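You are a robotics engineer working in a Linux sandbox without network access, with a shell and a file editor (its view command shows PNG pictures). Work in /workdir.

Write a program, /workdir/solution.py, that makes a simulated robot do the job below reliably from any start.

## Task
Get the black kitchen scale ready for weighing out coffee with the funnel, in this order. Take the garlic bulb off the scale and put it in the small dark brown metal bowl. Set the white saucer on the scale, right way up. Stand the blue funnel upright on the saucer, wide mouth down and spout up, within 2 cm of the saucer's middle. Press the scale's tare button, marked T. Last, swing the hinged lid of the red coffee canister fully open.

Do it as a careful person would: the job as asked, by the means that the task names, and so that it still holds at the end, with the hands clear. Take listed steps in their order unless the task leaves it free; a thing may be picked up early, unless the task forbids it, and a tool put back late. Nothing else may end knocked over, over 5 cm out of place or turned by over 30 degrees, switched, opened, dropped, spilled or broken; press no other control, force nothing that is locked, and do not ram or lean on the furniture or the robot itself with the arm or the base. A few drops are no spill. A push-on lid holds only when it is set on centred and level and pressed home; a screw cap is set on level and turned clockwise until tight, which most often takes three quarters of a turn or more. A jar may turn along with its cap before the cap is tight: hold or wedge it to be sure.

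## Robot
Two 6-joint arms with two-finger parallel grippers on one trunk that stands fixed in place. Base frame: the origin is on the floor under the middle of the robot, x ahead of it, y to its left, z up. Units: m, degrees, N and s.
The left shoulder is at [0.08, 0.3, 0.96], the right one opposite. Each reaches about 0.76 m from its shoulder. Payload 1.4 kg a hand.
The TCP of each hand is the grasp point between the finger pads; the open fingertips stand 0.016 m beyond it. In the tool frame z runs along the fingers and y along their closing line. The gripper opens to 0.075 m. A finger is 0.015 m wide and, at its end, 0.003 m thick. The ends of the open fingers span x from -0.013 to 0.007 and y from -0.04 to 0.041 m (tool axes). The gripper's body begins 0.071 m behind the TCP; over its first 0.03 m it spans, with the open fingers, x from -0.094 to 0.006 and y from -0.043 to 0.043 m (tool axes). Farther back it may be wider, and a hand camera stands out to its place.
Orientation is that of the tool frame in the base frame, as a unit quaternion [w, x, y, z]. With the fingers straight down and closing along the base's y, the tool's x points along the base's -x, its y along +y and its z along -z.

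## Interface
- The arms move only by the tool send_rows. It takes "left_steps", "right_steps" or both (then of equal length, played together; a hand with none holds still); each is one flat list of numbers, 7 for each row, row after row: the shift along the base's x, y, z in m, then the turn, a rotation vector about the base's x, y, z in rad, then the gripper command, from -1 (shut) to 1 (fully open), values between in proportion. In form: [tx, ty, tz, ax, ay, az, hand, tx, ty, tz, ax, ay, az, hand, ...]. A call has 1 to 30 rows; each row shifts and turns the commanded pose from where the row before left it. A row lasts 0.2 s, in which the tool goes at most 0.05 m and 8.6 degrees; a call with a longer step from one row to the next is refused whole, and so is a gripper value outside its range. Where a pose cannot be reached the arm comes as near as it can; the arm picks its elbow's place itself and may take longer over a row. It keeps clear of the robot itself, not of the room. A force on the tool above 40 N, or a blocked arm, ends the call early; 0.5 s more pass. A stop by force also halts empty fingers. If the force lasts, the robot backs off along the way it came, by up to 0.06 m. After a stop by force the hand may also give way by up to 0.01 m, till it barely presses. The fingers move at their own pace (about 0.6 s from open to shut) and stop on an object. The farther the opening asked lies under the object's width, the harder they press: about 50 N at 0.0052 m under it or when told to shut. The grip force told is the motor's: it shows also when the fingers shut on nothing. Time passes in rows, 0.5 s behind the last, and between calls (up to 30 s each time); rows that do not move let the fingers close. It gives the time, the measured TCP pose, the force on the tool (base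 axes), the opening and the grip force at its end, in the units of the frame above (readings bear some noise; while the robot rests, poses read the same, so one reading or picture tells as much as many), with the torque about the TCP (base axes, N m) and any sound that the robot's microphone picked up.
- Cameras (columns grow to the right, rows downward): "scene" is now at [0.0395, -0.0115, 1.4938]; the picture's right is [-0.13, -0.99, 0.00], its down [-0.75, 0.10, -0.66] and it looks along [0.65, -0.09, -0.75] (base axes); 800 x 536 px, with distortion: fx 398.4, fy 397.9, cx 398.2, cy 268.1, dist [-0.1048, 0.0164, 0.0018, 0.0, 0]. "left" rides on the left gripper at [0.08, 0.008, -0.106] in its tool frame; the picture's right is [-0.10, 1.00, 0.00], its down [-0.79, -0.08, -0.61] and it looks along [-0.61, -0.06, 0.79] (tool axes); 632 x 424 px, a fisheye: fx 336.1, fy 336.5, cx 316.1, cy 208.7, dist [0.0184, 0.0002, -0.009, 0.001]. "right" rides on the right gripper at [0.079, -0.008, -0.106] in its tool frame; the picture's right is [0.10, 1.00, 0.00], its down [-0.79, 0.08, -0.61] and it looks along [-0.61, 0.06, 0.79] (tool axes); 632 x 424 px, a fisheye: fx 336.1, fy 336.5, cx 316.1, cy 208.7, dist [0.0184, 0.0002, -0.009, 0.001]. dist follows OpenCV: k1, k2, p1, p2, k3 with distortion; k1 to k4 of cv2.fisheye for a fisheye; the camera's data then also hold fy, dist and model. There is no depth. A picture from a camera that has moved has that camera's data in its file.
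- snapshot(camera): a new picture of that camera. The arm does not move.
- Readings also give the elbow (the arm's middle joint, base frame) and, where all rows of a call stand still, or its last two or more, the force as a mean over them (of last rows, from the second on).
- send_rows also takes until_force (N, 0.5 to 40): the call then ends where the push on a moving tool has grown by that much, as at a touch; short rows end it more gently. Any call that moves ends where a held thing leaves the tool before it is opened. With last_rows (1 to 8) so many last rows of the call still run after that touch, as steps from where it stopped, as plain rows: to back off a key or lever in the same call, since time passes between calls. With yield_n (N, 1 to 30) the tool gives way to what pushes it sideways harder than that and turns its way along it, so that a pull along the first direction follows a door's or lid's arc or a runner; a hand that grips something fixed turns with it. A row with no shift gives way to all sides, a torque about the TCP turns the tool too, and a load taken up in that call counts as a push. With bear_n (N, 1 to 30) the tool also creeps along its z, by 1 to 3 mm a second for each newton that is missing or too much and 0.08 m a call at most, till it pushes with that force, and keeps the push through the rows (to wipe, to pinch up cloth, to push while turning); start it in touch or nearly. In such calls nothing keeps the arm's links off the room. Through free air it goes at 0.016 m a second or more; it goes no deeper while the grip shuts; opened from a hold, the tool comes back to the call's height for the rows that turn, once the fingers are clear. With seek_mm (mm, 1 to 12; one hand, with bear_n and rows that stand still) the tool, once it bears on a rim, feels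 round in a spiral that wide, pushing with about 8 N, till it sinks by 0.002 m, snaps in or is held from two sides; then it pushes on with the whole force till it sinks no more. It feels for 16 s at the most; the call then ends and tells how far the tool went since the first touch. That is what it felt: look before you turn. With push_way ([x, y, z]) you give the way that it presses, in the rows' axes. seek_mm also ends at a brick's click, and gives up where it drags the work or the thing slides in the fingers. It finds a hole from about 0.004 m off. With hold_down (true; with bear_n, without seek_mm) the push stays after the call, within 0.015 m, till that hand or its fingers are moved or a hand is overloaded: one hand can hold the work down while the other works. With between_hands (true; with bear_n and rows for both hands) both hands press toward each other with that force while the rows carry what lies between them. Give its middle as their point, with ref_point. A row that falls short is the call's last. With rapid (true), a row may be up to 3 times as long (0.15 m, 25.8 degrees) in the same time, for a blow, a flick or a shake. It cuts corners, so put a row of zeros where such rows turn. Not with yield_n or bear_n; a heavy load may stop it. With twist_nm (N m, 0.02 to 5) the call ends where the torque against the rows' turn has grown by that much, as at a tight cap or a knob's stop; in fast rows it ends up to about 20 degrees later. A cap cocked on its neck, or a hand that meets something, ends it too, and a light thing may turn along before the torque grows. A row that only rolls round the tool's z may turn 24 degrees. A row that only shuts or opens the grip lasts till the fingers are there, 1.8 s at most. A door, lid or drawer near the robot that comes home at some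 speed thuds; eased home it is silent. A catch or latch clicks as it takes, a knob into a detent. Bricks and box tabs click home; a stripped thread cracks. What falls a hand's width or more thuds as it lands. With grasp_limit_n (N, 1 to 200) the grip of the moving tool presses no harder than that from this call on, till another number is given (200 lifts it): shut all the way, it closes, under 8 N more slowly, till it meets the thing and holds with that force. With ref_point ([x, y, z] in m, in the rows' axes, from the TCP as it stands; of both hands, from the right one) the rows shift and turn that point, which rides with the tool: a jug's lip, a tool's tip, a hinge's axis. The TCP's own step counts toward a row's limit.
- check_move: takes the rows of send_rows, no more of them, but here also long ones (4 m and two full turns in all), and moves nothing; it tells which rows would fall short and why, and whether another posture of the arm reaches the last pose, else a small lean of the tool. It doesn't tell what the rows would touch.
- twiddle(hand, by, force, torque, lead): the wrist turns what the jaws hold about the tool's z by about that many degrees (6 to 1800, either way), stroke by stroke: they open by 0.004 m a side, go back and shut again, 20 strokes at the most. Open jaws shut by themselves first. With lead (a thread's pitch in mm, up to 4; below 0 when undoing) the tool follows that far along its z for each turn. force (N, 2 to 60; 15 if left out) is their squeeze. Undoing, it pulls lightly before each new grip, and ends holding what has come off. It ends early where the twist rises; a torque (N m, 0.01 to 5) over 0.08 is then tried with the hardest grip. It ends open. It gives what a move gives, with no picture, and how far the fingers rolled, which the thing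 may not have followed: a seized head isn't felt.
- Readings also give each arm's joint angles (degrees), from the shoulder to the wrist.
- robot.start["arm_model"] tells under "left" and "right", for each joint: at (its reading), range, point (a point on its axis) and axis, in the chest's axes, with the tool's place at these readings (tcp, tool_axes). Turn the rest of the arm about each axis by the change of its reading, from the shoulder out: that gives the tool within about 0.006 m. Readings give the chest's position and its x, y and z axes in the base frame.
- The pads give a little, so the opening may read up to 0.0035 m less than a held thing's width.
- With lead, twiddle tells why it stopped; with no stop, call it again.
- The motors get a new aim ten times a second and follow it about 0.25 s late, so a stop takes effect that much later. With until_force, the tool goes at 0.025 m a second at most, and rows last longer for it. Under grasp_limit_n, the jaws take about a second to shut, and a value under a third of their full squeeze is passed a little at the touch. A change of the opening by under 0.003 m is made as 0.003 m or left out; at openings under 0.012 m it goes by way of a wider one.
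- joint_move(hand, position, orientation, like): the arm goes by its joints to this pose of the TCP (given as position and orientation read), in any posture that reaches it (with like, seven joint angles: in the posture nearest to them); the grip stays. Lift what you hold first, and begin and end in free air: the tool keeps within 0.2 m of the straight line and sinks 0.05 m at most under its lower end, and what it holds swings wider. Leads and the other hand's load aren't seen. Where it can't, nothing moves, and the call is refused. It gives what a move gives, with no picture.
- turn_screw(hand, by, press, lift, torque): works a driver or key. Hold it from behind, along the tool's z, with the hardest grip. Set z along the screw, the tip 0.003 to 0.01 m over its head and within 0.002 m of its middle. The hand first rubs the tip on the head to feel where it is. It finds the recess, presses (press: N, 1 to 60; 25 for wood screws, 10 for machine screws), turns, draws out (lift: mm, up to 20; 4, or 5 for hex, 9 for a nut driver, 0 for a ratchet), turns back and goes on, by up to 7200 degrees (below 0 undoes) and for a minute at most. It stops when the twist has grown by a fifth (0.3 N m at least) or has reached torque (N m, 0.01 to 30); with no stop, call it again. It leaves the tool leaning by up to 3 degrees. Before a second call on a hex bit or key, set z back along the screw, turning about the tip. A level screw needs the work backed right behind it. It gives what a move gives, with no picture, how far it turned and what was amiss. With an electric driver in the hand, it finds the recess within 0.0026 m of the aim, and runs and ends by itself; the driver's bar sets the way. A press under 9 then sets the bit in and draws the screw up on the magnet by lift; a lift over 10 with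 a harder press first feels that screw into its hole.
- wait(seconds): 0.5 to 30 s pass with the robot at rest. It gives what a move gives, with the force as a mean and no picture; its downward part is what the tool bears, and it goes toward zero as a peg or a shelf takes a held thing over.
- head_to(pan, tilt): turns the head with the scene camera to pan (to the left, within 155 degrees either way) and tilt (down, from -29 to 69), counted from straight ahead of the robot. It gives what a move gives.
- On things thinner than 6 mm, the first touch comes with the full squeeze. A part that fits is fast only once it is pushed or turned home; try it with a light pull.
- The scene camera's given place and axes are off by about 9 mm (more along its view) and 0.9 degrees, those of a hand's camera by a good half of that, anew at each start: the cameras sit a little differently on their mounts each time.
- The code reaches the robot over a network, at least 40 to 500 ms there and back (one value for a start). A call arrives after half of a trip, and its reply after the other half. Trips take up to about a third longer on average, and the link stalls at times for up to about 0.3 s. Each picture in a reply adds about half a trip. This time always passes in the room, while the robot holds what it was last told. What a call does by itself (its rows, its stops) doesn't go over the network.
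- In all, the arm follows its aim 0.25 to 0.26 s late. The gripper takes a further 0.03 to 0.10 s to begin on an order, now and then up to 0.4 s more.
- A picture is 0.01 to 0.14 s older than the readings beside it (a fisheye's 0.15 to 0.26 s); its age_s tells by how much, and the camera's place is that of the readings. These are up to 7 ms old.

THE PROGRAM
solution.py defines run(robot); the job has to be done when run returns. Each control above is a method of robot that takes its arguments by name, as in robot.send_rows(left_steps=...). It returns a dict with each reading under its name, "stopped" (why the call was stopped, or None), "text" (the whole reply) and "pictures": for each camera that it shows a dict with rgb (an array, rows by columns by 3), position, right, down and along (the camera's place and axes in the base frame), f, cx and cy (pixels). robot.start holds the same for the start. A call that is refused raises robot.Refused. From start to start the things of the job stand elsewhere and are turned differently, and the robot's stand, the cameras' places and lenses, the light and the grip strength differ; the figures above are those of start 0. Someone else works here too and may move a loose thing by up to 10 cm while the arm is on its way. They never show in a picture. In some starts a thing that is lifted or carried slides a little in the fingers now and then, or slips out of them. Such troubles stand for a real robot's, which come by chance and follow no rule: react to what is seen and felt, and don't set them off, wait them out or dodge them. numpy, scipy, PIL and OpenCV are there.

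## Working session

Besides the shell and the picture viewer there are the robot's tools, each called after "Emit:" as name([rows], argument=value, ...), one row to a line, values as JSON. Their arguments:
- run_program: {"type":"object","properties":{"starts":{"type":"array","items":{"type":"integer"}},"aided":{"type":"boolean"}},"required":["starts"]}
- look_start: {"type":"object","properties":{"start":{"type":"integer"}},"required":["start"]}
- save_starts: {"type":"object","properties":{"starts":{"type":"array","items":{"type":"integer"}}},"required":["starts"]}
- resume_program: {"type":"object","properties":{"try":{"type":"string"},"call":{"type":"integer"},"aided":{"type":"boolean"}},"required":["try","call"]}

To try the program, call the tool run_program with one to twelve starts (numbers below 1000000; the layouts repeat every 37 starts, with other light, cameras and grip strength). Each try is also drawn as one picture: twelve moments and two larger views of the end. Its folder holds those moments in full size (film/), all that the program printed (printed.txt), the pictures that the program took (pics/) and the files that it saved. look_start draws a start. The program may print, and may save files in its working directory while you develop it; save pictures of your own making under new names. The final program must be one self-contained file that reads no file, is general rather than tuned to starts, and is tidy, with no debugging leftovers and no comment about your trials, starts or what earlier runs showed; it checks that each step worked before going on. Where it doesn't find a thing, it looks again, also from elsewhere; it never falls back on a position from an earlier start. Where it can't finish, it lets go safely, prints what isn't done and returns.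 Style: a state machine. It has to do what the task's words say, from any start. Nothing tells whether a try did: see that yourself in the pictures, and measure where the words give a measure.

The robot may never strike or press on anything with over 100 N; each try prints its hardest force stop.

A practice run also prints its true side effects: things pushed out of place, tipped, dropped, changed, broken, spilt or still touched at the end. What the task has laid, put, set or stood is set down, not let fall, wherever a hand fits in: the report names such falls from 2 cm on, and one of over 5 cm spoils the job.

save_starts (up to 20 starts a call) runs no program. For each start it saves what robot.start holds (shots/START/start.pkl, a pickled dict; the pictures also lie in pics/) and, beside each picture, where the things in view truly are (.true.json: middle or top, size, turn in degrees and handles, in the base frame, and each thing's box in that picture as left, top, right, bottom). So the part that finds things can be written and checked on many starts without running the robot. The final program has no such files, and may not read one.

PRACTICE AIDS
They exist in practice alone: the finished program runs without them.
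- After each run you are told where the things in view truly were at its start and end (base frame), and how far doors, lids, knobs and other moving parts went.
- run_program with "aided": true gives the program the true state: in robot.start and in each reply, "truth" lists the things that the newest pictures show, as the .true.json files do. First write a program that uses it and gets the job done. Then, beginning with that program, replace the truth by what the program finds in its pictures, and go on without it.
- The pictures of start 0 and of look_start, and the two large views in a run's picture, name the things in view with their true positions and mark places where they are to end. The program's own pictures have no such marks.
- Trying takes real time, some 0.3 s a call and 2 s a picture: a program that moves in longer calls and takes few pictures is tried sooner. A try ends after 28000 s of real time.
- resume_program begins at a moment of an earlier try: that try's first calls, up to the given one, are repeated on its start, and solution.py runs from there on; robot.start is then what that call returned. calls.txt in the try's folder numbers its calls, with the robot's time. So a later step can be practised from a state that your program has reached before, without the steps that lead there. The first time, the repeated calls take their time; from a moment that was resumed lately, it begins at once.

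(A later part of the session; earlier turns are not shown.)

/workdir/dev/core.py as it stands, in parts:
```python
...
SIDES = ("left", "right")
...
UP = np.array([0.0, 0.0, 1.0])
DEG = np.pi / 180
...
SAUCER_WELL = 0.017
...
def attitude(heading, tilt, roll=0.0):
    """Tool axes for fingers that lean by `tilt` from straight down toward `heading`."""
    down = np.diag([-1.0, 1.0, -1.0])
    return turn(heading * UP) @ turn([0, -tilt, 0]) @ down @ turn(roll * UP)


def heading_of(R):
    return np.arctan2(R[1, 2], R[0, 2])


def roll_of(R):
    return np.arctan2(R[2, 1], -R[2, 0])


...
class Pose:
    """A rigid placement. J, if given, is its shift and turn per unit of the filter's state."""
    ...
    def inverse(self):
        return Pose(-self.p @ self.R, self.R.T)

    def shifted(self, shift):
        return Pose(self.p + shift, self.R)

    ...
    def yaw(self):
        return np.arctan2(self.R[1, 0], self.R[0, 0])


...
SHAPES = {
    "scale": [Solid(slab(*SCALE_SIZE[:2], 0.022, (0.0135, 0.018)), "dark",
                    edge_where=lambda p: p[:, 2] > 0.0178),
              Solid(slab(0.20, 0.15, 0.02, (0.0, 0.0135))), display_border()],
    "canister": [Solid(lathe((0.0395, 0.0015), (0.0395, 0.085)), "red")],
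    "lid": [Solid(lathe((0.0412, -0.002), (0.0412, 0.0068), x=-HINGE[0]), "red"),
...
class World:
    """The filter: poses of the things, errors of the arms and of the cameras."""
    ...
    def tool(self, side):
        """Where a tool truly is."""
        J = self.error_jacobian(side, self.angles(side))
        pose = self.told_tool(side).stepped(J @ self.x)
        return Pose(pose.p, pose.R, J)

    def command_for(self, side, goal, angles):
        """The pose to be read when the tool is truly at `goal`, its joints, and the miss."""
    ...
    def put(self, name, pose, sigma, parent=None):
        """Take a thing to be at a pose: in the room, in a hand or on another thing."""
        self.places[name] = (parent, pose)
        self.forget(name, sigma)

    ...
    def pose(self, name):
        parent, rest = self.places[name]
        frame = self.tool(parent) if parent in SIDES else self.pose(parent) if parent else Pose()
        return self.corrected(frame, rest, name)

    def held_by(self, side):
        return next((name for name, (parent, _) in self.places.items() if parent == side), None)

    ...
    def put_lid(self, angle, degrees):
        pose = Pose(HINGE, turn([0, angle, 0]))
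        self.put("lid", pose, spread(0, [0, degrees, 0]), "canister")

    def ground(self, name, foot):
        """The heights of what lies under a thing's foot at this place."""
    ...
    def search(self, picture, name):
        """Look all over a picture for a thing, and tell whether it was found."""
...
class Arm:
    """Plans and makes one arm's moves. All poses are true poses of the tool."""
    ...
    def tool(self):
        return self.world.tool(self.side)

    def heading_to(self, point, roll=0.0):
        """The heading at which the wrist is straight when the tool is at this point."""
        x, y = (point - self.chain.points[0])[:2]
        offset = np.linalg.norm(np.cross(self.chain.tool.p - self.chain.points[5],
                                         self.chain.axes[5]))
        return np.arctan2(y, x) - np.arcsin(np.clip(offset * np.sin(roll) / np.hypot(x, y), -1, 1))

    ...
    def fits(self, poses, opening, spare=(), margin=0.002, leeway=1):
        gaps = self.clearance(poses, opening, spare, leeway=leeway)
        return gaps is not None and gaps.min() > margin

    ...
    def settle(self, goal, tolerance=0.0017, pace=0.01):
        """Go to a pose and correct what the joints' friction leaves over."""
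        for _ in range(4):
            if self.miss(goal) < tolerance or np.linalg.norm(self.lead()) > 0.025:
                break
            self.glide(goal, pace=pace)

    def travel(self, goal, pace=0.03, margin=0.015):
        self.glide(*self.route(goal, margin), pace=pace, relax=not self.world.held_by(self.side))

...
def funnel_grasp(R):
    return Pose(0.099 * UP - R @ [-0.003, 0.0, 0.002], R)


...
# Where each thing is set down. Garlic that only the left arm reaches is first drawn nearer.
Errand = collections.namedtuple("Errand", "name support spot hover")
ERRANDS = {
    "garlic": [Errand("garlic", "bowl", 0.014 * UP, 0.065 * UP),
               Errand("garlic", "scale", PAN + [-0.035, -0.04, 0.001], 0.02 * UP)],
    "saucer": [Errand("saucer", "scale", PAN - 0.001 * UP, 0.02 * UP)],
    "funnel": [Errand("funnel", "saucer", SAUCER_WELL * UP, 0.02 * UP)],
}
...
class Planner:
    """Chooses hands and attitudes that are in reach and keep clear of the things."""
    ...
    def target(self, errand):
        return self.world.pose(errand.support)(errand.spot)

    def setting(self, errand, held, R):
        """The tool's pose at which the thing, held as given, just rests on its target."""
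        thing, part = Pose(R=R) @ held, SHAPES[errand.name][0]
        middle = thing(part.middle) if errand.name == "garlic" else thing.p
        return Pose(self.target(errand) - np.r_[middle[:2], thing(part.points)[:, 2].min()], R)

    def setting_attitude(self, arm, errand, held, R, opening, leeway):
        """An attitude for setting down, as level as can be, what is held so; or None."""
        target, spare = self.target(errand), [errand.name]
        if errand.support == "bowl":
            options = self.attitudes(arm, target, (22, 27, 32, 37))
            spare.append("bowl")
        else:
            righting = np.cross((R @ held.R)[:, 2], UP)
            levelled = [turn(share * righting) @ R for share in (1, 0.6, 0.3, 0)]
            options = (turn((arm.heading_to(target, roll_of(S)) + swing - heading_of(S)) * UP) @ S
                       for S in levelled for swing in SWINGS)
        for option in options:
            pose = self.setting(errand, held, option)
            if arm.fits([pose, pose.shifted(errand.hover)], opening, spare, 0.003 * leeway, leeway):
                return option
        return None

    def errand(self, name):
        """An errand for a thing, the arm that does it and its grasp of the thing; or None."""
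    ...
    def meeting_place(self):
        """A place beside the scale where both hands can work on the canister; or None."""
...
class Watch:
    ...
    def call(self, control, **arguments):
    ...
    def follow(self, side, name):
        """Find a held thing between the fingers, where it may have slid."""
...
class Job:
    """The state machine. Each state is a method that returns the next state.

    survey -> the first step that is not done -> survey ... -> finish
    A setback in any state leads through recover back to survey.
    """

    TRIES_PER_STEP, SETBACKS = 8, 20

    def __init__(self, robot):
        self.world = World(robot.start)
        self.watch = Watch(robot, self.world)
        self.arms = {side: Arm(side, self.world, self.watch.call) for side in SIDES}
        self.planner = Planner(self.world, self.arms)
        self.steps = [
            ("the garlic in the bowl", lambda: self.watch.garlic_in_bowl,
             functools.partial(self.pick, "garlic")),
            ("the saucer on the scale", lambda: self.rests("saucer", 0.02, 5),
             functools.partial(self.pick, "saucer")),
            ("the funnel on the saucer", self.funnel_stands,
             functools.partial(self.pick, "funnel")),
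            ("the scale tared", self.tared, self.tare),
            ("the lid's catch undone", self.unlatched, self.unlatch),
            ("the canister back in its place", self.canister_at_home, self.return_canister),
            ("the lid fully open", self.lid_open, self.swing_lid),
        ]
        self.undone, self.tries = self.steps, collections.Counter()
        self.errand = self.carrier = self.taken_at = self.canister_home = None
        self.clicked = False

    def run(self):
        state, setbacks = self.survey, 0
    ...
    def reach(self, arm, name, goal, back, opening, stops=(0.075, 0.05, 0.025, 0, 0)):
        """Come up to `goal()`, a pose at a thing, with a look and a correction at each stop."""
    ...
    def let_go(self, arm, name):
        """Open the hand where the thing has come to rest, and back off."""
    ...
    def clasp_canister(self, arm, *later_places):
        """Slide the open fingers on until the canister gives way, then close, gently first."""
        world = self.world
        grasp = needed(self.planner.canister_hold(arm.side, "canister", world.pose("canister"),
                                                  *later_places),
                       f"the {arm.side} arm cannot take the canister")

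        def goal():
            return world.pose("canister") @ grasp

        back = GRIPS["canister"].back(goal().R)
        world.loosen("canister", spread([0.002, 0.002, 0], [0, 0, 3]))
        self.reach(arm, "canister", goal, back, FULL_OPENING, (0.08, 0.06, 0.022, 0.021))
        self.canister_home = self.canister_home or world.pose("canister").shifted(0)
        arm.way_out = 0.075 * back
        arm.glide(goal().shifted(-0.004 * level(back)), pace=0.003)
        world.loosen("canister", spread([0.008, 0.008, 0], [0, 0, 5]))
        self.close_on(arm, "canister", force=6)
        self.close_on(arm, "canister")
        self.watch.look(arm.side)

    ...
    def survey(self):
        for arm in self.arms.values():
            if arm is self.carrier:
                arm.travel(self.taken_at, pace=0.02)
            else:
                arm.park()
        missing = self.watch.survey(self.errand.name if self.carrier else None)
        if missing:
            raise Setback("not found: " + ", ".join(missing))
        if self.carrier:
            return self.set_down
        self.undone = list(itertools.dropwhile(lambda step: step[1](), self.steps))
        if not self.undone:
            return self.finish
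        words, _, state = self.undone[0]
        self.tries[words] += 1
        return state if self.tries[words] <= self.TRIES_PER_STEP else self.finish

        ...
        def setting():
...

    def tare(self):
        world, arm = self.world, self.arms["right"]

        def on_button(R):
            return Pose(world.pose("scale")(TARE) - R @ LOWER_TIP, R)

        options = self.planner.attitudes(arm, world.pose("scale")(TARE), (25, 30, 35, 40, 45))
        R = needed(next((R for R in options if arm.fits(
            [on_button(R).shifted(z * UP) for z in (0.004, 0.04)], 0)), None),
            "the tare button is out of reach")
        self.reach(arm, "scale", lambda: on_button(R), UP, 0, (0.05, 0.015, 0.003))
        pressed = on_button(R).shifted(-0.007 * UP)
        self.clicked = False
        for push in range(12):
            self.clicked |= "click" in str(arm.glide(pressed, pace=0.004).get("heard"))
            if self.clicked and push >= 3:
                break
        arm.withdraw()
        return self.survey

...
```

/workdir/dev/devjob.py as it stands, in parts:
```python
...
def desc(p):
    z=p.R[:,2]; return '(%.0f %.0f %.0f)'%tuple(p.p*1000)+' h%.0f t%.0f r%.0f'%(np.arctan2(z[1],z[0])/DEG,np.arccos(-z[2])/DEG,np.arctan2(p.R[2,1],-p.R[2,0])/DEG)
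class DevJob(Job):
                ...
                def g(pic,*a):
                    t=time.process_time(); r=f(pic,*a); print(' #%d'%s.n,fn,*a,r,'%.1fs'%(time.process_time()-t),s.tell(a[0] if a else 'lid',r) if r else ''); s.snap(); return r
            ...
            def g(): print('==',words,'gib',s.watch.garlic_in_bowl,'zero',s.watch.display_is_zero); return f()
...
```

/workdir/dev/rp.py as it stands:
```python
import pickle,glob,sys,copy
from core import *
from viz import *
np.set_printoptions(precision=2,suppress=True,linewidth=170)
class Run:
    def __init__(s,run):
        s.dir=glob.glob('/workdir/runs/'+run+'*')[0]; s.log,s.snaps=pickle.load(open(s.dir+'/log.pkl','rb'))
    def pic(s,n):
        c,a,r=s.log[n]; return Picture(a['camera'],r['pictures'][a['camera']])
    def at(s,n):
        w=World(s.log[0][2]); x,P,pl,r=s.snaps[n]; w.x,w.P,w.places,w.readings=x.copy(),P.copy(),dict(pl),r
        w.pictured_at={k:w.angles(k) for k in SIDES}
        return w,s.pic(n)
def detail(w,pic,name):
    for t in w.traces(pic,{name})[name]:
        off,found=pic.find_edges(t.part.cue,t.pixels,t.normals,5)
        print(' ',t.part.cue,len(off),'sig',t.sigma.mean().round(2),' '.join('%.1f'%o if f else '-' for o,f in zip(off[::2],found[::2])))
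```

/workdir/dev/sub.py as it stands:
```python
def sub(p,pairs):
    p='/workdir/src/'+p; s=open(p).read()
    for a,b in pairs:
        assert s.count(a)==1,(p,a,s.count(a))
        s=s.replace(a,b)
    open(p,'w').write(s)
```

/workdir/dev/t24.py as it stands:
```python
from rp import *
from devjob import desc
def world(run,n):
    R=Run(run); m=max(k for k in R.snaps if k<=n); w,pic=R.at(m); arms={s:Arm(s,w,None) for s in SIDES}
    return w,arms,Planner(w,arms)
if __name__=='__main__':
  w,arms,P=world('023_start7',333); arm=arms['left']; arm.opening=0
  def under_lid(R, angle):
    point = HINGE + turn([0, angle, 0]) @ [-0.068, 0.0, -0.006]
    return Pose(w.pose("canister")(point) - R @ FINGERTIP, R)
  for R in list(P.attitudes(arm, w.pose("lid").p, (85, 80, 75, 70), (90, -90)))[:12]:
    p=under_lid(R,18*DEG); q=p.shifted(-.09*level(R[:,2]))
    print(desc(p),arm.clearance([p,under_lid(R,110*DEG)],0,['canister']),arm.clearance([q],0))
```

```bash
cd /workdir/dev && cat > t41.py <<'E'
from t24 import *
for n in (108,109,121,134):
    w,arms,P=world('027_start28',n); arm=arms['right']; e=ERRANDS['funnel'][0]
    print(n,(w.pose('saucer').p*1000).round(), (w.x[w.slots['right']][:6]/DEG).round(1), (w.x[w.slots['right']][12:15]*1000).round(1))
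    for tilt in (45,50,55,60,65,70):
        R=attitude(arm.heading_to(P.target(e)),tilt*DEG); g=funnel_grasp(R); p=P.setting(e,g.inverse(),R)
        out=[]
        for q in (p,p.shifted(e.hover)):
            x,y=(q.p-arm.chain.points[0])[:2]
            _,a,miss=w.command_for('right',q,np.array([-np.arctan2(y,x),.3,1.9,0,np.pi/2,0]))
            out.append(((a/DEG).round(0),round(miss*1000,1)))
        print('  ',desc(p),out)
    if n==108:
        r=P.errand('funnel'); print(r[1].side,desc(r[2]))
E
python3 t41.py
```

```text
108 [598. -38. 917.] [-0.2 -0.3  0.7  1.6 -0.8 -2.1] [14.3 10.7 -2.3]
   (595 -39 1033) h26 t45 r0 [(array([26., 42., 42., 47., 90.,  2.]), np.float64(0.3)), (array([26., 46., 31., 55., 90.,  2.]), np.float64(0.0))]
   (595 -39 1032) h26 t50 r0 [(array([26., 35., 57., 34., 90.,  2.]), np.float64(0.3)), (array([26., 37., 50., 39., 90.,  2.]), np.float64(0.3))]
   (595 -39 1032) h26 t55 r0 [(array([26., 30., 68., 23., 90.,  2.]), np.float64(0.3)), (array([26., 31., 63., 27., 90.,  2.]), np.float64(0.3))]
   (595 -39 1032) h26 t60 r0 [(array([26., 27., 77., 12., 90.,  2.]), np.float64(0.3)), (array([26., 27., 73., 17., 90.,  2.]), np.float64(0.3))]
   (595 -39 1031) h26 t65 r0 [(array([26., 24., 85.,  2., 90.,  2.]), np.float64(0.3)), (array([26., 24., 81.,  6., 90.,  2.]), np.float64(0.3))]
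   (596 -39 1031) h26 t70 r0 [(array([26., 22., 92., -8., 90.,  2.]), np.float64(0.3)), (array([26., 22., 88., -4., 90.,  2.]), np.float64(0.3))]
right (-3 -1 98) h10 t45 r0
109 [598. -38. 917.] [-0.1  0.2  0.7  1.8 -0.7 -2. ] [14.6 10.6 -2.8]
   (595 -39 1033) h26 t45 r0 [(array([26., 43., 42., 47., 90.,  2.]), np.float64(0.0)), (array([26., 47., 30., 55., 90.,  2.]), np.float64(0.0))]
   (595 -39 1032) h26 t50 r0 [(array([26., 35., 57., 34., 90.,  2.]), np.float64(0.0)), (array([26., 37., 50., 39., 90.,  2.]), np.float64(0.0))]
   (595 -39 1032) h26 t55 r0 [(array([26., 31., 68., 22., 90.,  2.]), np.float64(0.0)), (array([26., 31., 63., 27., 90.,  2.]), np.float64(0.0))]
   (595 -39 1032) h26 t60 r0 [(array([26., 27., 77., 12., 90.,  2.]), np.float64(0.0)), (array([26., 27., 73., 17., 90.,  2.]), np.float64(0.0))]
   (595 -39 1032) h26 t65 r0 [(array([26., 24., 85.,  2., 90.,  2.]), np.float64(0.0)), (array([26., 24., 81.,  6., 90.,  2.]), np.float64(0.0))]
   (595 -39 1031) h26 t70 r0 [(array([26., 22., 92., -8., 90.,  2.]), np.float64(0.0)), (array([26., 22., 88., -4., 90.,  2.]), np.float64(0.0))]
121 [598. -38. 917.] [-0.   0.2  0.7  2.2 -0.7 -2. ] [14.9  9.5 -3.2]
   (595 -39 1033) h26 t45 r0 [(array([26., 42., 42., 47., 90.,  2.]), np.float64(0.0)), (array([26., 47., 29., 55., 90.,  2.]), np.float64(0.0))]
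   (595 -39 1032) h26 t50 r0 [(array([26., 35., 57., 34., 90.,  2.]), np.float64(0.0)), (array([26., 37., 50., 40., 90.,  2.]), np.float64(0.0))]
   (595 -39 1032) h26 t55 r0 [(array([26., 30., 69., 23., 90.,  2.]), np.float64(0.0)), (array([26., 31., 63., 28., 90.,  2.]), np.float64(0.0))]
   (595 -39 1032) h26 t60 r0 [(array([26., 27., 78., 12., 90.,  2.]), np.float64(0.0)), (array([26., 27., 73., 17., 90.,  2.]), np.float64(0.0))]
   (595 -39 1031) h26 t65 r0 [(array([26., 24., 86.,  2., 90.,  2.]), np.float64(0.0)), (array([26., 24., 81.,  6., 90.,  2.]), np.float64(0.0))]
   (595 -39 1031) h26 t70 r0 [(array([26., 22., 92., -8., 90.,  2.]), np.float64(0.0)), (array([26., 21., 89., -4., 90.,  2.]), np.float64(0.0))]
134 [598. -38. 917.] [ 0.   0.2  0.7  2.2 -0.7 -1.9] [15.3  9.  -3.1]
   (595 -39 1032) h26 t45 r0 [(array([26., 42., 43., 47., 91.,  2.]), np.float64(0.0)), (array([26., 46., 30., 55., 91.,  2.]), np.float64(0.0))]
   (595 -39 1032) h26 t50 r0 [(array([26., 35., 58., 34., 90.,  2.]), np.float64(0.0)), (array([26., 37., 51., 39., 90.,  2.]), np.float64(0.0))]
   (595 -39 1032) h26 t55 r0 [(array([26., 30., 69., 22., 90.,  2.]), np.float64(0.0)), (array([26., 31., 63., 27., 90.,  2.]), np.float64(0.0))]
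   (595 -39 1032) h26 t60 r0 [(array([26., 27., 78., 12., 90.,  2.]), np.float64(0.0)), (array([26., 27., 73., 17., 90.,  2.]), np.float64(0.0))]
   (595 -39 1031) h26 t65 r0 [(array([26., 24., 86.,  2., 90.,  2.]), np.float64(0.0)), (array([26., 23., 82.,  6., 90.,  2.]), np.float64(0.0))]
   (595 -39 1031) h26 t70 r0 [(array([26., 22., 93., -8., 90.,  2.]), np.float64(0.0)), (array([26., 21., 89., -4., 90.,  2.]), np.float64(0.0))]
```

```bash
cd /workdir/dev && cat t19.py | head -40; cat sub.py; cat build.sh; cat sum.sh
```

```text
import pickle,json,core,time
from core import *
np.set_printoptions(precision=0,suppress=True,linewidth=170)
st=pickle.load(open('../shots/1/start.pkl','rb'))
w=World(st); arms={s:Arm(s,w,None) for s in SIDES}; P=Planner(w,arms)
N={'canister':'coffee canister','funnel':'funnel','scale':'kitchen scale','saucer':'saucer','bowl':'copper bowl','garlic':'garlic'}
z=np.zeros(6)
def d(R): return 'h%.0f t%.0f r%.0f'%(heading_of(R)/DEG,np.arccos(-R[2,2])/DEG,roll_of(R)/DEG)
for s in range(37):
    T={o['name']:o for o in json.load(open(f'../shots/{s}/pics/000_scene.true.json'))['things']}
    if any(n not in T for n in N.values()): print(s,'hidden'); continue
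    for n in N:
        t=T[N[n]]; c=np.array(t['centre'][:2])
        if n=='funnel': c=c-0.01*np.array([np.cos(t['yaw']*DEG),np.sin(t['yaw']*DEG)])
        w.put(n,Pose([*c,t['foot_top_z'][0]]),z)
    w.put_lid(0,0); out='%2d '%s; t0=time.time()
    for n in ('garlic','saucer','funnel'):
        for k in range(2):
            try: e,a,g=P.errand(n)
            except Setback as x: out+=' FAIL '+n; e=ERRANDS[n][0]; w.put(n,Pose(P.target(e)),z); break
            out+=' %s:%s %s'%(n[:3],a.side[0],d(g.R)); w.put(n,Pose(P.target(e)),z)
            if e is ERRANDS[n][0]: break
    try:
        m=P.meeting_place(); out+=' meet %s %.0f'%((m.p-w.pose('scale').p)[:2]*1000,m.yaw()/DEG)
    except Setback as x: out+=' FAIL meet'
    print(out,'%.1fs'%(time.time()-t0))
def sub(p,pairs):
    p='/workdir/src/'+p; s=open(p).read()
    for a,b in pairs:
        assert s.count(a)==1,(p,a,s.count(a))
        s=s.replace(a,b)
    open(p,'w').write(s)
cat /workdir/src/p[0-9]_*.py > /workdir/dev/core.py
# sum.sh RUNPREFIX : setbacks and steps
for d in /workdir/runs/$1*; do echo "--- $(basename $d)"; grep -E "^==|Setback|STOPPED|Traceback|Error|Not done|ready|^END|heard" $d/debug.txt | sed 's/gib.*//; s/the //g; s/; commanded pose.*//' | tr '\n' '|' | cut -c1-${2:-900}; echo; done
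```

```bash
cd /workdir && grep -n "Setback\|STOPPED\|^==\|heard" runs/027_start27*/debug.txt runs/027_start26*/debug.txt | cut -d: -f2- | cut -c1-140
```

```text
10:== the garlic in the bowl gib False zero False
47:== the garlic in the bowl gib False zero False
69: #80 STOPPED stopped in row 10 (right hand): the held thing left the tool; the commanded pose is now the measured one
71:Setback: the right arm was stopped: stopped in row 10 (right hand): the held thing left the tool; the commanded pose is now the measured 
77:== the saucer on the scale gib True zero True
97: #113 STOPPED stopped in row 7 (left hand): the held thing left the tool; the commanded pose is now the measured one
99:Setback: the left arm was stopped: stopped in row 7 (left hand): the held thing left the tool; the commanded pose is now the measured one
121:== the funnel on the saucer gib True zero False
161:== the scale tared gib True zero False
173: #205 heard click
182:== the lid's catch undone gib True zero True
209:== the lid's catch undone gib True zero True
266:== the canister back in its place gib True zero True
294:== the lid fully open gib True zero True
12:== the garlic in the bowl gib False zero False
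36: #36 STOPPED stopped in row 4 (right hand): the held thing left the tool; the commanded pose is now the measured one
38:Setback: the right arm was stopped: stopped in row 4 (right hand): the held thing left the tool; the commanded pose is now the measured o
48:Setback: the garlic has slipped out.
53:== the garlic in the bowl gib False zero False
84:== the saucer on the scale gib True zero True
115:== the funnel on the saucer gib True zero False
149:== the scale tared gib True zero False
160: #193 heard click
169:== the lid's catch undone gib True zero True
195:== the lid's catch undone gib True zero True
250:== the canister back in its place gib True zero True
277:== the lid fully open gib True zero True
```

```bash
cd /workdir && sed -n 34,56p runs/027_start26*/debug.txt | cut -c1-170; echo ......; sed -n 92,121p runs/027_start27*/debug.txt | cut -c1-170
```

```text
 #33 grip 0.0749 0.0 0.0419 10.1
 #35 look right  can+(3 -1 -0)y-1/0 fun+(-2 -1 -0) lid+0/-0 
 #36 STOPPED stopped in row 4 (right hand): the held thing left the tool; the commanded pose is now the measured one
 #36 t54 r -> (661 -18 972) h25 t54 r-0  err [-2. -2.  4.] 0.3deg lead [0. 0. 0.] w26.6
Setback: the right arm was stopped: stopped in row 4 (right hand): the held thing left the tool; the commanded pose is now the measured one.
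 #37 t55 r -> (661 -18 972) h25 t54 r-0 via1 err [ 1. -1.  6.] 0.7deg lead [-1.  1. -6.] w0.0
 #40 look scene  can+(3 -1 -0)y-1/0 sca+(0 0 -0) sau+(4 2 -0) bowX(-4 0 -0) lid+0/-0 
 #40 search bowl False 0.5s 
 #43 look scene  can+(1 0 -0)y-1/0 sca+(0 0 -0) sau+(1 1 -1) bowX(-1 -1 0) lid+0/-0 
 #43 search bowl False 0.4s 
 #46 look scene  can+(2 0 -1)y-1/0 sca+(0 0 -0) sau+(2 1 -1) bowX(-1 -1 0) lid+0/-0 
 #46 search bowl False 0.5s 
 #47 look left  can+(2 0 -1)y-1/0 sca+(0 0 -0) sau+(2 1 -1) fun+(-0 -1 -0) bow+(-1 -1 0) lid+0/-0 
 #48 look right  can+(2 0 -1)y-1/0 sca+(0 0 -0) fun+(-0 -1 -0) lid+0/-0 
Setback: the garlic has slipped out.
 #49 t74 r -> (609 -42 1012) h25 t54 r-0  err [ 2.  1. -9.] 0.8deg lead [-2. -1.  9.] w0.0
 #50 t78 r -> (230 -300 1050) h0 t22 r0 via1 err [ 1.  1. -0.] 0.6deg lead [-1. -1.  0.] w0.0
 #51 grip 0.0749 0.2 0.0749 0.0
 #54 look scene  can+ sca+ sau+(2 1 -1) fun+(-0 -1 -0) bow+(-1 -1 0) gar+(3 -3 20)L0/44 lid+0/-0 
== the garlic in the bowl gib False zero False
 #55 look right  can+ sca+ sau+(2 1 -1) fun+(-0 -1 -0) bow+(-1 -1 0) lid+0/-0 
 #56 t89 r -> (583 -44 982) h26 t53 r-0 via1 err [-3. -3.  0.] 0.7deg lead [ 3.  3. -0.] w74.9
 #58 look right  can+(2 0 -1)y-0/0 sca+(0 0 -0) sau+(1 1 -0) fun+(-0 -1 -0) gar+(-0 -3 22)L1/44 lid+0/-0 
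......
 #106 look left  can+(1 1 -0)y-0/0 sca+(0 0 -0) sau+(0 1 -1) fun+(-1 -1 -0) lid+0/-0 
 #107 grip 0.0049 33.3 0.0749 0.0
 #109 look left  can+(1 1 -0)y-0/0 sca+(0 0 -0) sau+(-1 3 8)L6/6 fun+(-1 -0 -0) lid+0/-0 
 #110 t181 l -> (426 229 957) h-18 t53 r90  err [ -8.   2. -18.] 3.4deg lead [ 9. -3. 19.] w5.0
 #112 look left  can+(1 1 -0)y-1/0 sca+(0 0 -0) sau+(-1 3 15)L10/10 fun+(-1 -1 -0) bow+(0 0 0) lid+0/-0 
 #113 STOPPED stopped in row 7 (left hand): the held thing left the tool; the commanded pose is now the measured one
 #113 t185 l -> (554 33 956) h-33 t59 r88 via1 err [-79. 117.   4.] 10.5deg lead [0. 0. 0.] w3.2
Setback: the left arm was stopped: stopped in row 7 (left hand): the held thing left the tool; the commanded pose is now the measured one.
 #114 t188 l -> (426 229 957) h-18 t53 r90 via1 err [-1. -4. -4.] 0.9deg lead [0. 4. 4.] w2.7
 #117 look scene  can+(1 1 -0)y-1/0 sca+(0 0 -0) sauX(-12 4 23)L7/9 fun+(-1 -1 -0) bow+(-0 0 0) lid+0/-0 
 #118 look left  can+(1 1 -0)y-0/0 sca+(0 0 -0) sau+(-11 6 19)L8/9 fun+(-1 -0 -0) bow+(-0 0 1) lid+0/-0 
 #119 t196 l -> (552 33 960) h-33 t60 r93 via1 err [-3.  8. -8.] 1.2deg lead [ 4. -4. 12.] w2.5
 #121 look left  sca+(0 0 -0) sauX(-12 10 11)L1/3 fun+(-1 -0 -0) 
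 #122 look left  sca+(0 0 -0) sau+(-10 8 7)L2/3 fun+(-1 -0 -0) 
 #123 t200 l -> (550 35 952) h-33 t61 r93  err [ 3. -2.  5.] 0.7deg lead [ 1. -2.  7.] w2.3
 #124 t201 l -> (550 35 952) h-33 t61 r93  err [ 1. -2.  2.] 0.4deg lead [-1. -0.  5.] w2.3
 #125 t202 l -> (550 35 952) h-33 t61 r93  err [ 0. -1.  1.] 0.6deg lead [-1.  1.  4.] w2.3
 #127 look left  sca+(0 0 -0) sau+(-9 7 9)L3/4 fun+(-1 -0 -0) 
 #128 t206 l -> (548 39 943) h-33 t65 r95  err [-1. -2.  4.] 0.3deg lead [0. 3. 0.] w2.3
 #129 t207 l -> (548 39 943) h-33 t65 r95  err [ 1. -1.  3.] 0.9deg lead [-1.  4. -2.] w2.3
 #130 t208 l -> (548 39 943) h-33 t65 r95  err [ 1. -1.  3.] 0.9deg lead [-2.  5. -5.] w2.3
 #131 t209 l -> (548 39 943) h-33 t65 r95  err [ 1. -1.  2.] 0.9deg lead [-3.  6. -7.] w2.3
 #132 grip 0.0142 0.1 0.0749 0.1
 #133 t212 l -> (555 32 944) h-33 t65 r95  err [ 3. -2.  9.] 1.8deg lead [-2.  2. -9.] w30.2
 #134 t214 l -> (509 62 969) h-33 t67 r95  err [ 5. -4.  2.] 1.4deg lead [-5.  4. -2.] w30.2
 #136 look left  sca+(0 0 -0) sau+(-0 1 -0) fun+(0 -0 -0) 
 #137 t221 l -> (230 300 1050) h0 t22 r0 via2 err [ 5. -3.  5.] 2.6deg lead [-5.  3. -5.] w30.2
 #138 grip 0.0749 0.1 0.0749 0.1
 #141 look scene  can+ sca+ sau+(0 0 -0) fun+(0 -0 -0) bow+(0 -0 1) lid+0/-0 
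== the funnel on the saucer gib True zero False
```

```bash
cd /workdir/dev && cat > t19.py <<'E'
import pickle,json,core,time,sys
from core import *
np.set_printoptions(precision=0,suppress=True,linewidth=170)
st=pickle.load(open('../shots/1/start.pkl','rb'))
w=World(st); arms={s:Arm(s,w,None) for s in SIDES}; P=Planner(w,arms)
N={'canister':'coffee canister','funnel':'funnel','scale':'kitchen scale','saucer':'saucer','bowl':'copper bowl','garlic':'garlic'}
z=np.zeros(6)
def d(R): return 'h%.0f t%.0f r%.0f'%(heading_of(R)/DEG,np.arccos(-R[2,2])/DEG,roll_of(R)/DEG)
for s in range(37):
    T={o['name']:o for o in json.load(open(f'../shots/{s}/pics/000_scene.true.json'))['things']}
    if any(n not in T for n in N.values()): print(s,'hidden'); continue
    for n in N:
        t=T[N[n]]; c=np.array(t['centre'][:2])
        if n=='funnel': c=c-0.01*np.array([np.cos(t['yaw']*DEG),np.sin(t['yaw']*DEG)])
        w.put(n,Pose([*c,t['foot_top_z'][0]]),z)
    w.put_lid(0,0); out='%2d '%s; t0=time.time()
    for n in ('garlic','saucer','funnel'):
        for k in range(2):
            r=P.errand(n)
            if r is None: out+=' FAIL '+n; e=ERRANDS[n][0]; w.put(n,Pose(P.target(e)),z); break
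            e,a,g=r
            out+=' %s:%s %s'%(n[:3],a.side[0],d(g.R)); w.put(n,Pose(P.target(e)),z)
            if e is ERRANDS[n][0]: break
    m=P.meeting_place()
    out+=' FAIL meet' if m is None else ' meet %s %.0f'%((m.p-w.pose('scale').p)[:2]*1000,m.yaw()/DEG)
    print(out,'%.1fs'%(time.time()-t0))
E
python3 t19.py > before.txt
python3 - <<'E'
from sub import sub
sub('p5_job.py',[
('''        """An attitude for setting down, as level as can be, what is held so; or None."""
        target, spare = self.target(errand), [errand.name]
''','''        """An attitude for setting down, as level as can be, what is held so; or None. With
        `leeway` it also serves when the thing has slid down in the fingers."""
        target, spare = self.target(errand), [errand.name]
        above = errand.hover + leeway * errand.slide * UP
'''),
('''            if arm.fits([pose, pose.shifted(errand.hover)], opening, spare, 0.003 * leeway, leeway):''',
'''            if arm.fits([pose, pose.shifted(above)], opening, spare, 0.003 * leeway, leeway):'''),
('''Errand = collections.namedtuple("Errand", "name support spot hover")''',
 '''Errand = collections.namedtuple("Errand", "name support spot hover slide", defaults=[0])'''),
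('''[Errand("funnel", "saucer", SAUCER_WELL * UP, 0.02 * UP)]''','''[Errand("funnel", "saucer", SAUCER_WELL * UP, 0.02 * UP, slide=0.025)]'''),
('''        if self.carrier:
            return self.set_down
        self.undone''','''        if self.carrier:
            self.mishaps += 1
            return self.set_down if self.mishaps <= self.MISHAPS_PER_HOLD else self.put_back
        self.undone'''),
('''    TRIES_PER_STEP, SETBACKS = 8, 20
''','''    MISHAPS_PER_HOLD, TRIES_PER_STEP, SETBACKS = 2, 8, 20
'''),
('''        self.clicked = False

    def run(self):''','''        self.clicked, self.mishaps = False, 0

    def run(self):'''),
('''        self.clicked = False
        self.reach(arm, name, lambda''','''        self.clicked, self.mishaps = False, 0
        self.reach(arm, name, lambda'''),
('''    def tare(self):
''','''    def put_back(self):
        """Set the held thing down where it was taken, so that it can be taken anew."""
        world, arm, name = self.world, self.carrier, self.errand.name
        arm.travel(self.taken_at, pace=0.02)
        self.watch.follow(arm.side, name)
        thing = world.pose(name)
        height = thing(SHAPES[name][0].points)[:, 2].min() - world.ground(name, thing.p).max()
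        arm.settle(arm.tool.shifted(-height * UP), pace=0.006)
        self.let_go(arm, name)
        return self.survey

    def tare(self):
'''),
('''                if self.carrier:
                    self.carrier.travel(self.taken_at, pace=0.02)
                    self.carrier.settle(self.taken_at.shifted(-0.03 * UP), pace=0.006)
                    self.let_go(self.carrier, self.errand.name)
''','''                if self.carrier:
                    self.put_back()
'''),
('''        world = self.world
        for arm in self.arms.values():
            name = world.held_by(arm.side)
''','''        world = self.world
        self.watch.call("wait", seconds=1)
        for arm in self.arms.values():
            name = world.held_by(arm.side)
'''),
])
E
sh build.sh; python3 t19.py > after.txt; cat after.txt; diff before.txt after.txt | grep -c '^<'
```

```text
 0  gar:l h-21 t44 r0 gar:r h29 t47 r0 sau:l h-10 t58 r90 fun:r h5 t70 r0 meet [-90. 160.] -60 3.9s
 1  gar:r h25 t47 r0 sau:l h-13 t58 r90 fun:r h12 t55 r0 meet [-90. 160.] -50 0.3s
 2  gar:r h28 t50 r0 sau:l h-10 t53 r90 fun:r h11 t55 r0 meet [-90. 160.] -50 2.2s
 3  gar:r h27 t40 r0 sau:l h-19 t58 r90 fun:r h8 t55 r0 meet [-90. 160.] -50 1.7s
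 4  gar:r h33 t40 r0 sau:l h-12 t58 r90 fun:r h47 t65 r0 meet [-90. 160.] -50 14.2s
 5  gar:r h27 t35 r0 sau:l h-19 t58 r90 fun:r h13 t55 r0 meet [-90. 160.] -50 0.7s
 6  gar:r h33 t53 r0 sau:l h-21 t58 r90 fun:r h13 t55 r0 meet [-90. 160.] -50 2.2s
 7  gar:r h38 t30 r0 sau:l h-22 t48 r90 fun:r h10 t45 r0 meet [-90. 160.] -50 0.1s
 8  gar:r h38 t40 r0 sau:l h-23 t48 r90 fun:r h11 t45 r0 meet [-90. 160.] -50 0.2s
 9  gar:r h34 t44 r0 sau:l h-22 t58 r90 fun:r h13 t55 r0 meet [-90. 160.] -50 0.8s
10  gar:r h40 t40 r0 sau:l h-7 t58 r90 fun:r h13 t65 r0 meet [-90. 160.] -50 2.0s
11  gar:r h29 t40 r0 sau:l h-12 t58 r90 fun:r h11 t55 r0 meet [-90. 160.] -50 0.8s
12  gar:r h26 t44 r0 sau:l h-13 t58 r90 fun:r h-1 t65 r0 meet [-90. 160.] -50 2.4s
13  gar:r h35 t35 r0 sau:l h-13 t58 r90 fun:r h9 t55 r0 meet [-90. 160.] -50 2.0s
14  gar:r h29 t40 r0 sau:l h-3 t58 r90 fun:r h47 t65 r0 meet [-90. 160.] -50 10.6s
15  gar:r h20 t40 r0 sau:l h-20 t53 r90 fun:r h7 t45 r0 meet [-90. 160.] -50 0.1s
16  gar:r h31 t35 r0 sau:l h-18 t53 r90 fun:r h16 t50 r0 meet [-90. 160.] -50 0.7s
17  gar:r h27 t25 r0 sau:l h-27 t58 r90 fun:r h7 t55 r0 meet [-90. 160.] -50 1.6s
18  gar:r h34 t44 r0 sau:l h-18 t58 r90 fun:r h11 t55 r0 meet [-90. 160.] -50 0.8s
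19  gar:l h-18 t47 r0 gar:r h29 t47 r0 sau:l h-2 t58 r90 fun:r h33 t70 r0 meet [-90. 160.] -60 12.3s
20  gar:r h30 t25 r0 sau:l h-27 t53 r90 fun:r h7 t45 r0 meet [-90. 160.] -50 0.1s
21  gar:r h26 t53 r0 sau:l h-20 t58 r90 fun:r h8 t55 r0 meet [-90. 160.] -50 1.0s
22  gar:r h38 t44 r0 sau:l h4 t58 r90 fun:r h18 t70 r0 meet [-105.  160.] -50 2.8s
23  gar:r h33 t47 r0 sau:l h-11 t58 r90 fun:r h3 t70 r0 meet [-90. 160.] -60 6.5s
24  gar:r h28 t50 r0 sau:l h-7 t58 r90 fun:r h15 t65 r0 meet [-90. 160.] -50 2.0s
25  gar:r h32 t35 r0 sau:l h-20 t58 r90 fun:r h8 t55 r0 meet [-90. 160.] -50 1.1s
26  gar:r h25 t53 r0 sau:l h-12 t53 r90 fun:r h13 t55 r0 meet [-90. 160.] -50 1.1s
27  gar:r h34 t53 r0 sau:l h-18 t58 r90 fun:r h12 t55 r0 meet [-90. 160.] -50 0.4s
28  gar:r h20 t50 r0 sau:l h-28 t58 r90 fun:r h9 t55 r0 meet [-90. 160.] -50 1.9s
29  gar:l h-19 t35 r0 gar:r h32 t40 r0 sau:l h-12 t58 r90 fun:r h37 t65 r0 meet [-90. 160.] -50 41.2s
30  gar:r h29 t35 r0 sau:l h-20 t58 r90 fun:r h9 t55 r0 meet [-90. 160.] -50 1.8s
31  gar:r h20 t44 r0 sau:l h-26 t58 r90 fun:r h9 t55 r0 meet [-90. 160.] -50 1.7s
32  gar:r h24 t44 r0 sau:l h-17 t53 r90 fun:r h-3 t55 r0 meet [-90. 160.] -50 2.0s
33  gar:r h25 t44 r0 sau:l h-13 t58 r90 fun:r h10 t55 r0 meet [-90. 160.] -50 0.8s
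34  gar:r h29 t40 r0 sau:l h-11 t58 r90 fun:r h-9 t70 r0 meet [-90. 160.] -50 0.6s
35  gar:r h34 t35 r0 sau:l h-13 t58 r90 fun:r h33 t65 r0 meet [-90. 160.] -50 8.3s
36  gar:r h33 t35 r0 sau:l h-10 t58 r90 fun:r h15 t65 r0 meet [-90. 160.] -50 5.3s
27
```

```bash
cd /workdir/dev && paste <(cut -c1-3 before.txt) <(grep -o 'fun:[rl] h[-0-9]* t[0-9]*' before.txt) <(grep -o 'fun:[rl] h[-0-9]* t[0-9]*' after.txt) <(awk '{print $NF}' before.txt) <(awk '{print $NF}' after.txt) | column -c 200; cat sol_dev.py; cat sol_drop.py | head -40
```

```text
import sys; sys.path.insert(0,'/workdir/dev')
from devjob import *
def run(robot):
    play(lambda: DevJob(robot))
import sys; sys.path.insert(0,'/workdir/dev')
from devjob import *
class Dropper(DevJob):
    """Practice only: lets each thing go once on its way, to exercise the recovery."""
    def __init__(s,robot):
        super().__init__(robot); s.done=set()
        rng=np.random.default_rng(int(abs(robot.start['pictures']['scene']['position'][0])*1e6))
        s.frac={n:rng.uniform(0,1) for n in ('garlic','saucer','funnel')}
        for a in s.arms.values():
            def wrap(a=a,send=a.send):
                def f(steps,**k):
                    n=s.errand.name if s.carrier is a else None
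                    if n and n not in s.done and len(steps)>8 and s.world.held_by(a.side):
                        s.done.add(n); m=max(1,int(len(steps)*s.frac[n])); send(steps[:m],**k)
                        print('== DROP',n,m,len(steps),desc(a.tool))
                        try:
                            a.opening=min(.075,s.world.opening(a.side)+(.03 if n=='saucer' else .012)); send([np.zeros(6)]*4)
                            if n=='saucer': send([np.r_[-.012*level(a.tool.R[:,2]),0,0,0]]*2+[np.zeros(6)])
                        except Setback: pass
                        a.opening=0; send([np.zeros(6)]*2); a.commanded=s.world.told_tool(a.side)
                        raise Setback('dropped')
                    return send(steps,**k)
                a.send=f
            wrap()
        s.steps=s.steps[:3]; s.undone=s.steps
def run(robot):
    play(lambda: Dropper(robot))bash: column: command not found
```

```bash
cd /workdir/dev && python3 - <<'E'
import re
for a,b in zip(open('before.txt'),open('after.txt')):
    f=lambda s:(re.search(r'fun:\S+ \S+ \S+',s).group(0),s.split()[-1])
    if f(a)[0]!=f(b)[0]: print(a[:3],f(a),f(b))
E
```

```text
 3  ('fun:r h8 t50', '0.7s') ('fun:r h8 t55', '1.7s')
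 4  ('fun:r h15 t60', '3.8s') ('fun:r h47 t65', '14.2s')
10  ('fun:r h13 t60', '0.8s') ('fun:r h13 t65', '2.0s')
14  ('fun:r h15 t60', '2.1s') ('fun:r h47 t65', '10.6s')
16  ('fun:r h16 t45', '0.1s') ('fun:r h16 t50', '0.7s')
17  ('fun:r h7 t50', '0.7s') ('fun:r h7 t55', '1.6s')
21  ('fun:r h8 t50', '0.4s') ('fun:r h8 t55', '1.0s')
22  ('fun:r h18 t65', '1.6s') ('fun:r h18 t70', '2.8s')
24  ('fun:r h15 t60', '0.9s') ('fun:r h15 t65', '2.0s')
25  ('fun:r h8 t50', '0.6s') ('fun:r h8 t55', '1.1s')
28  ('fun:r h9 t50', '0.8s') ('fun:r h9 t55', '1.9s')
29  ('fun:r h17 t60', '33.5s') ('fun:r h37 t65', '41.2s')
31  ('fun:r h9 t50', '0.7s') ('fun:r h9 t55', '1.7s')
35  ('fun:r h13 t60', '1.8s') ('fun:r h33 t65', '8.3s')
36  ('fun:r h15 t60', '3.6s') ('fun:r h15 t65', '5.3s')
```

```bash
cd /workdir/dev && python3 - <<'E'
from sub import sub
sub('p5_job.py',[('slide=0.025','slide=0.015')])
E
sh build.sh; python3 t19.py > after.txt; python3 - <<'E'
import re
for a,b in zip(open('before.txt'),open('after.txt')):
    f=lambda s:(re.search(r'fun:\S+ \S+ \S+',s).group(0),s.split()[-1])
    if f(a)[0]!=f(b)[0]: print(a[:3],f(a),f(b))
E
cp sol_dev.py ../solution.py
```

```text
16  ('fun:r h16 t45', '0.1s') ('fun:r h16 t50', '0.6s')
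22  ('fun:r h18 t65', '1.6s') ('fun:r h18 t70', '2.7s')
```

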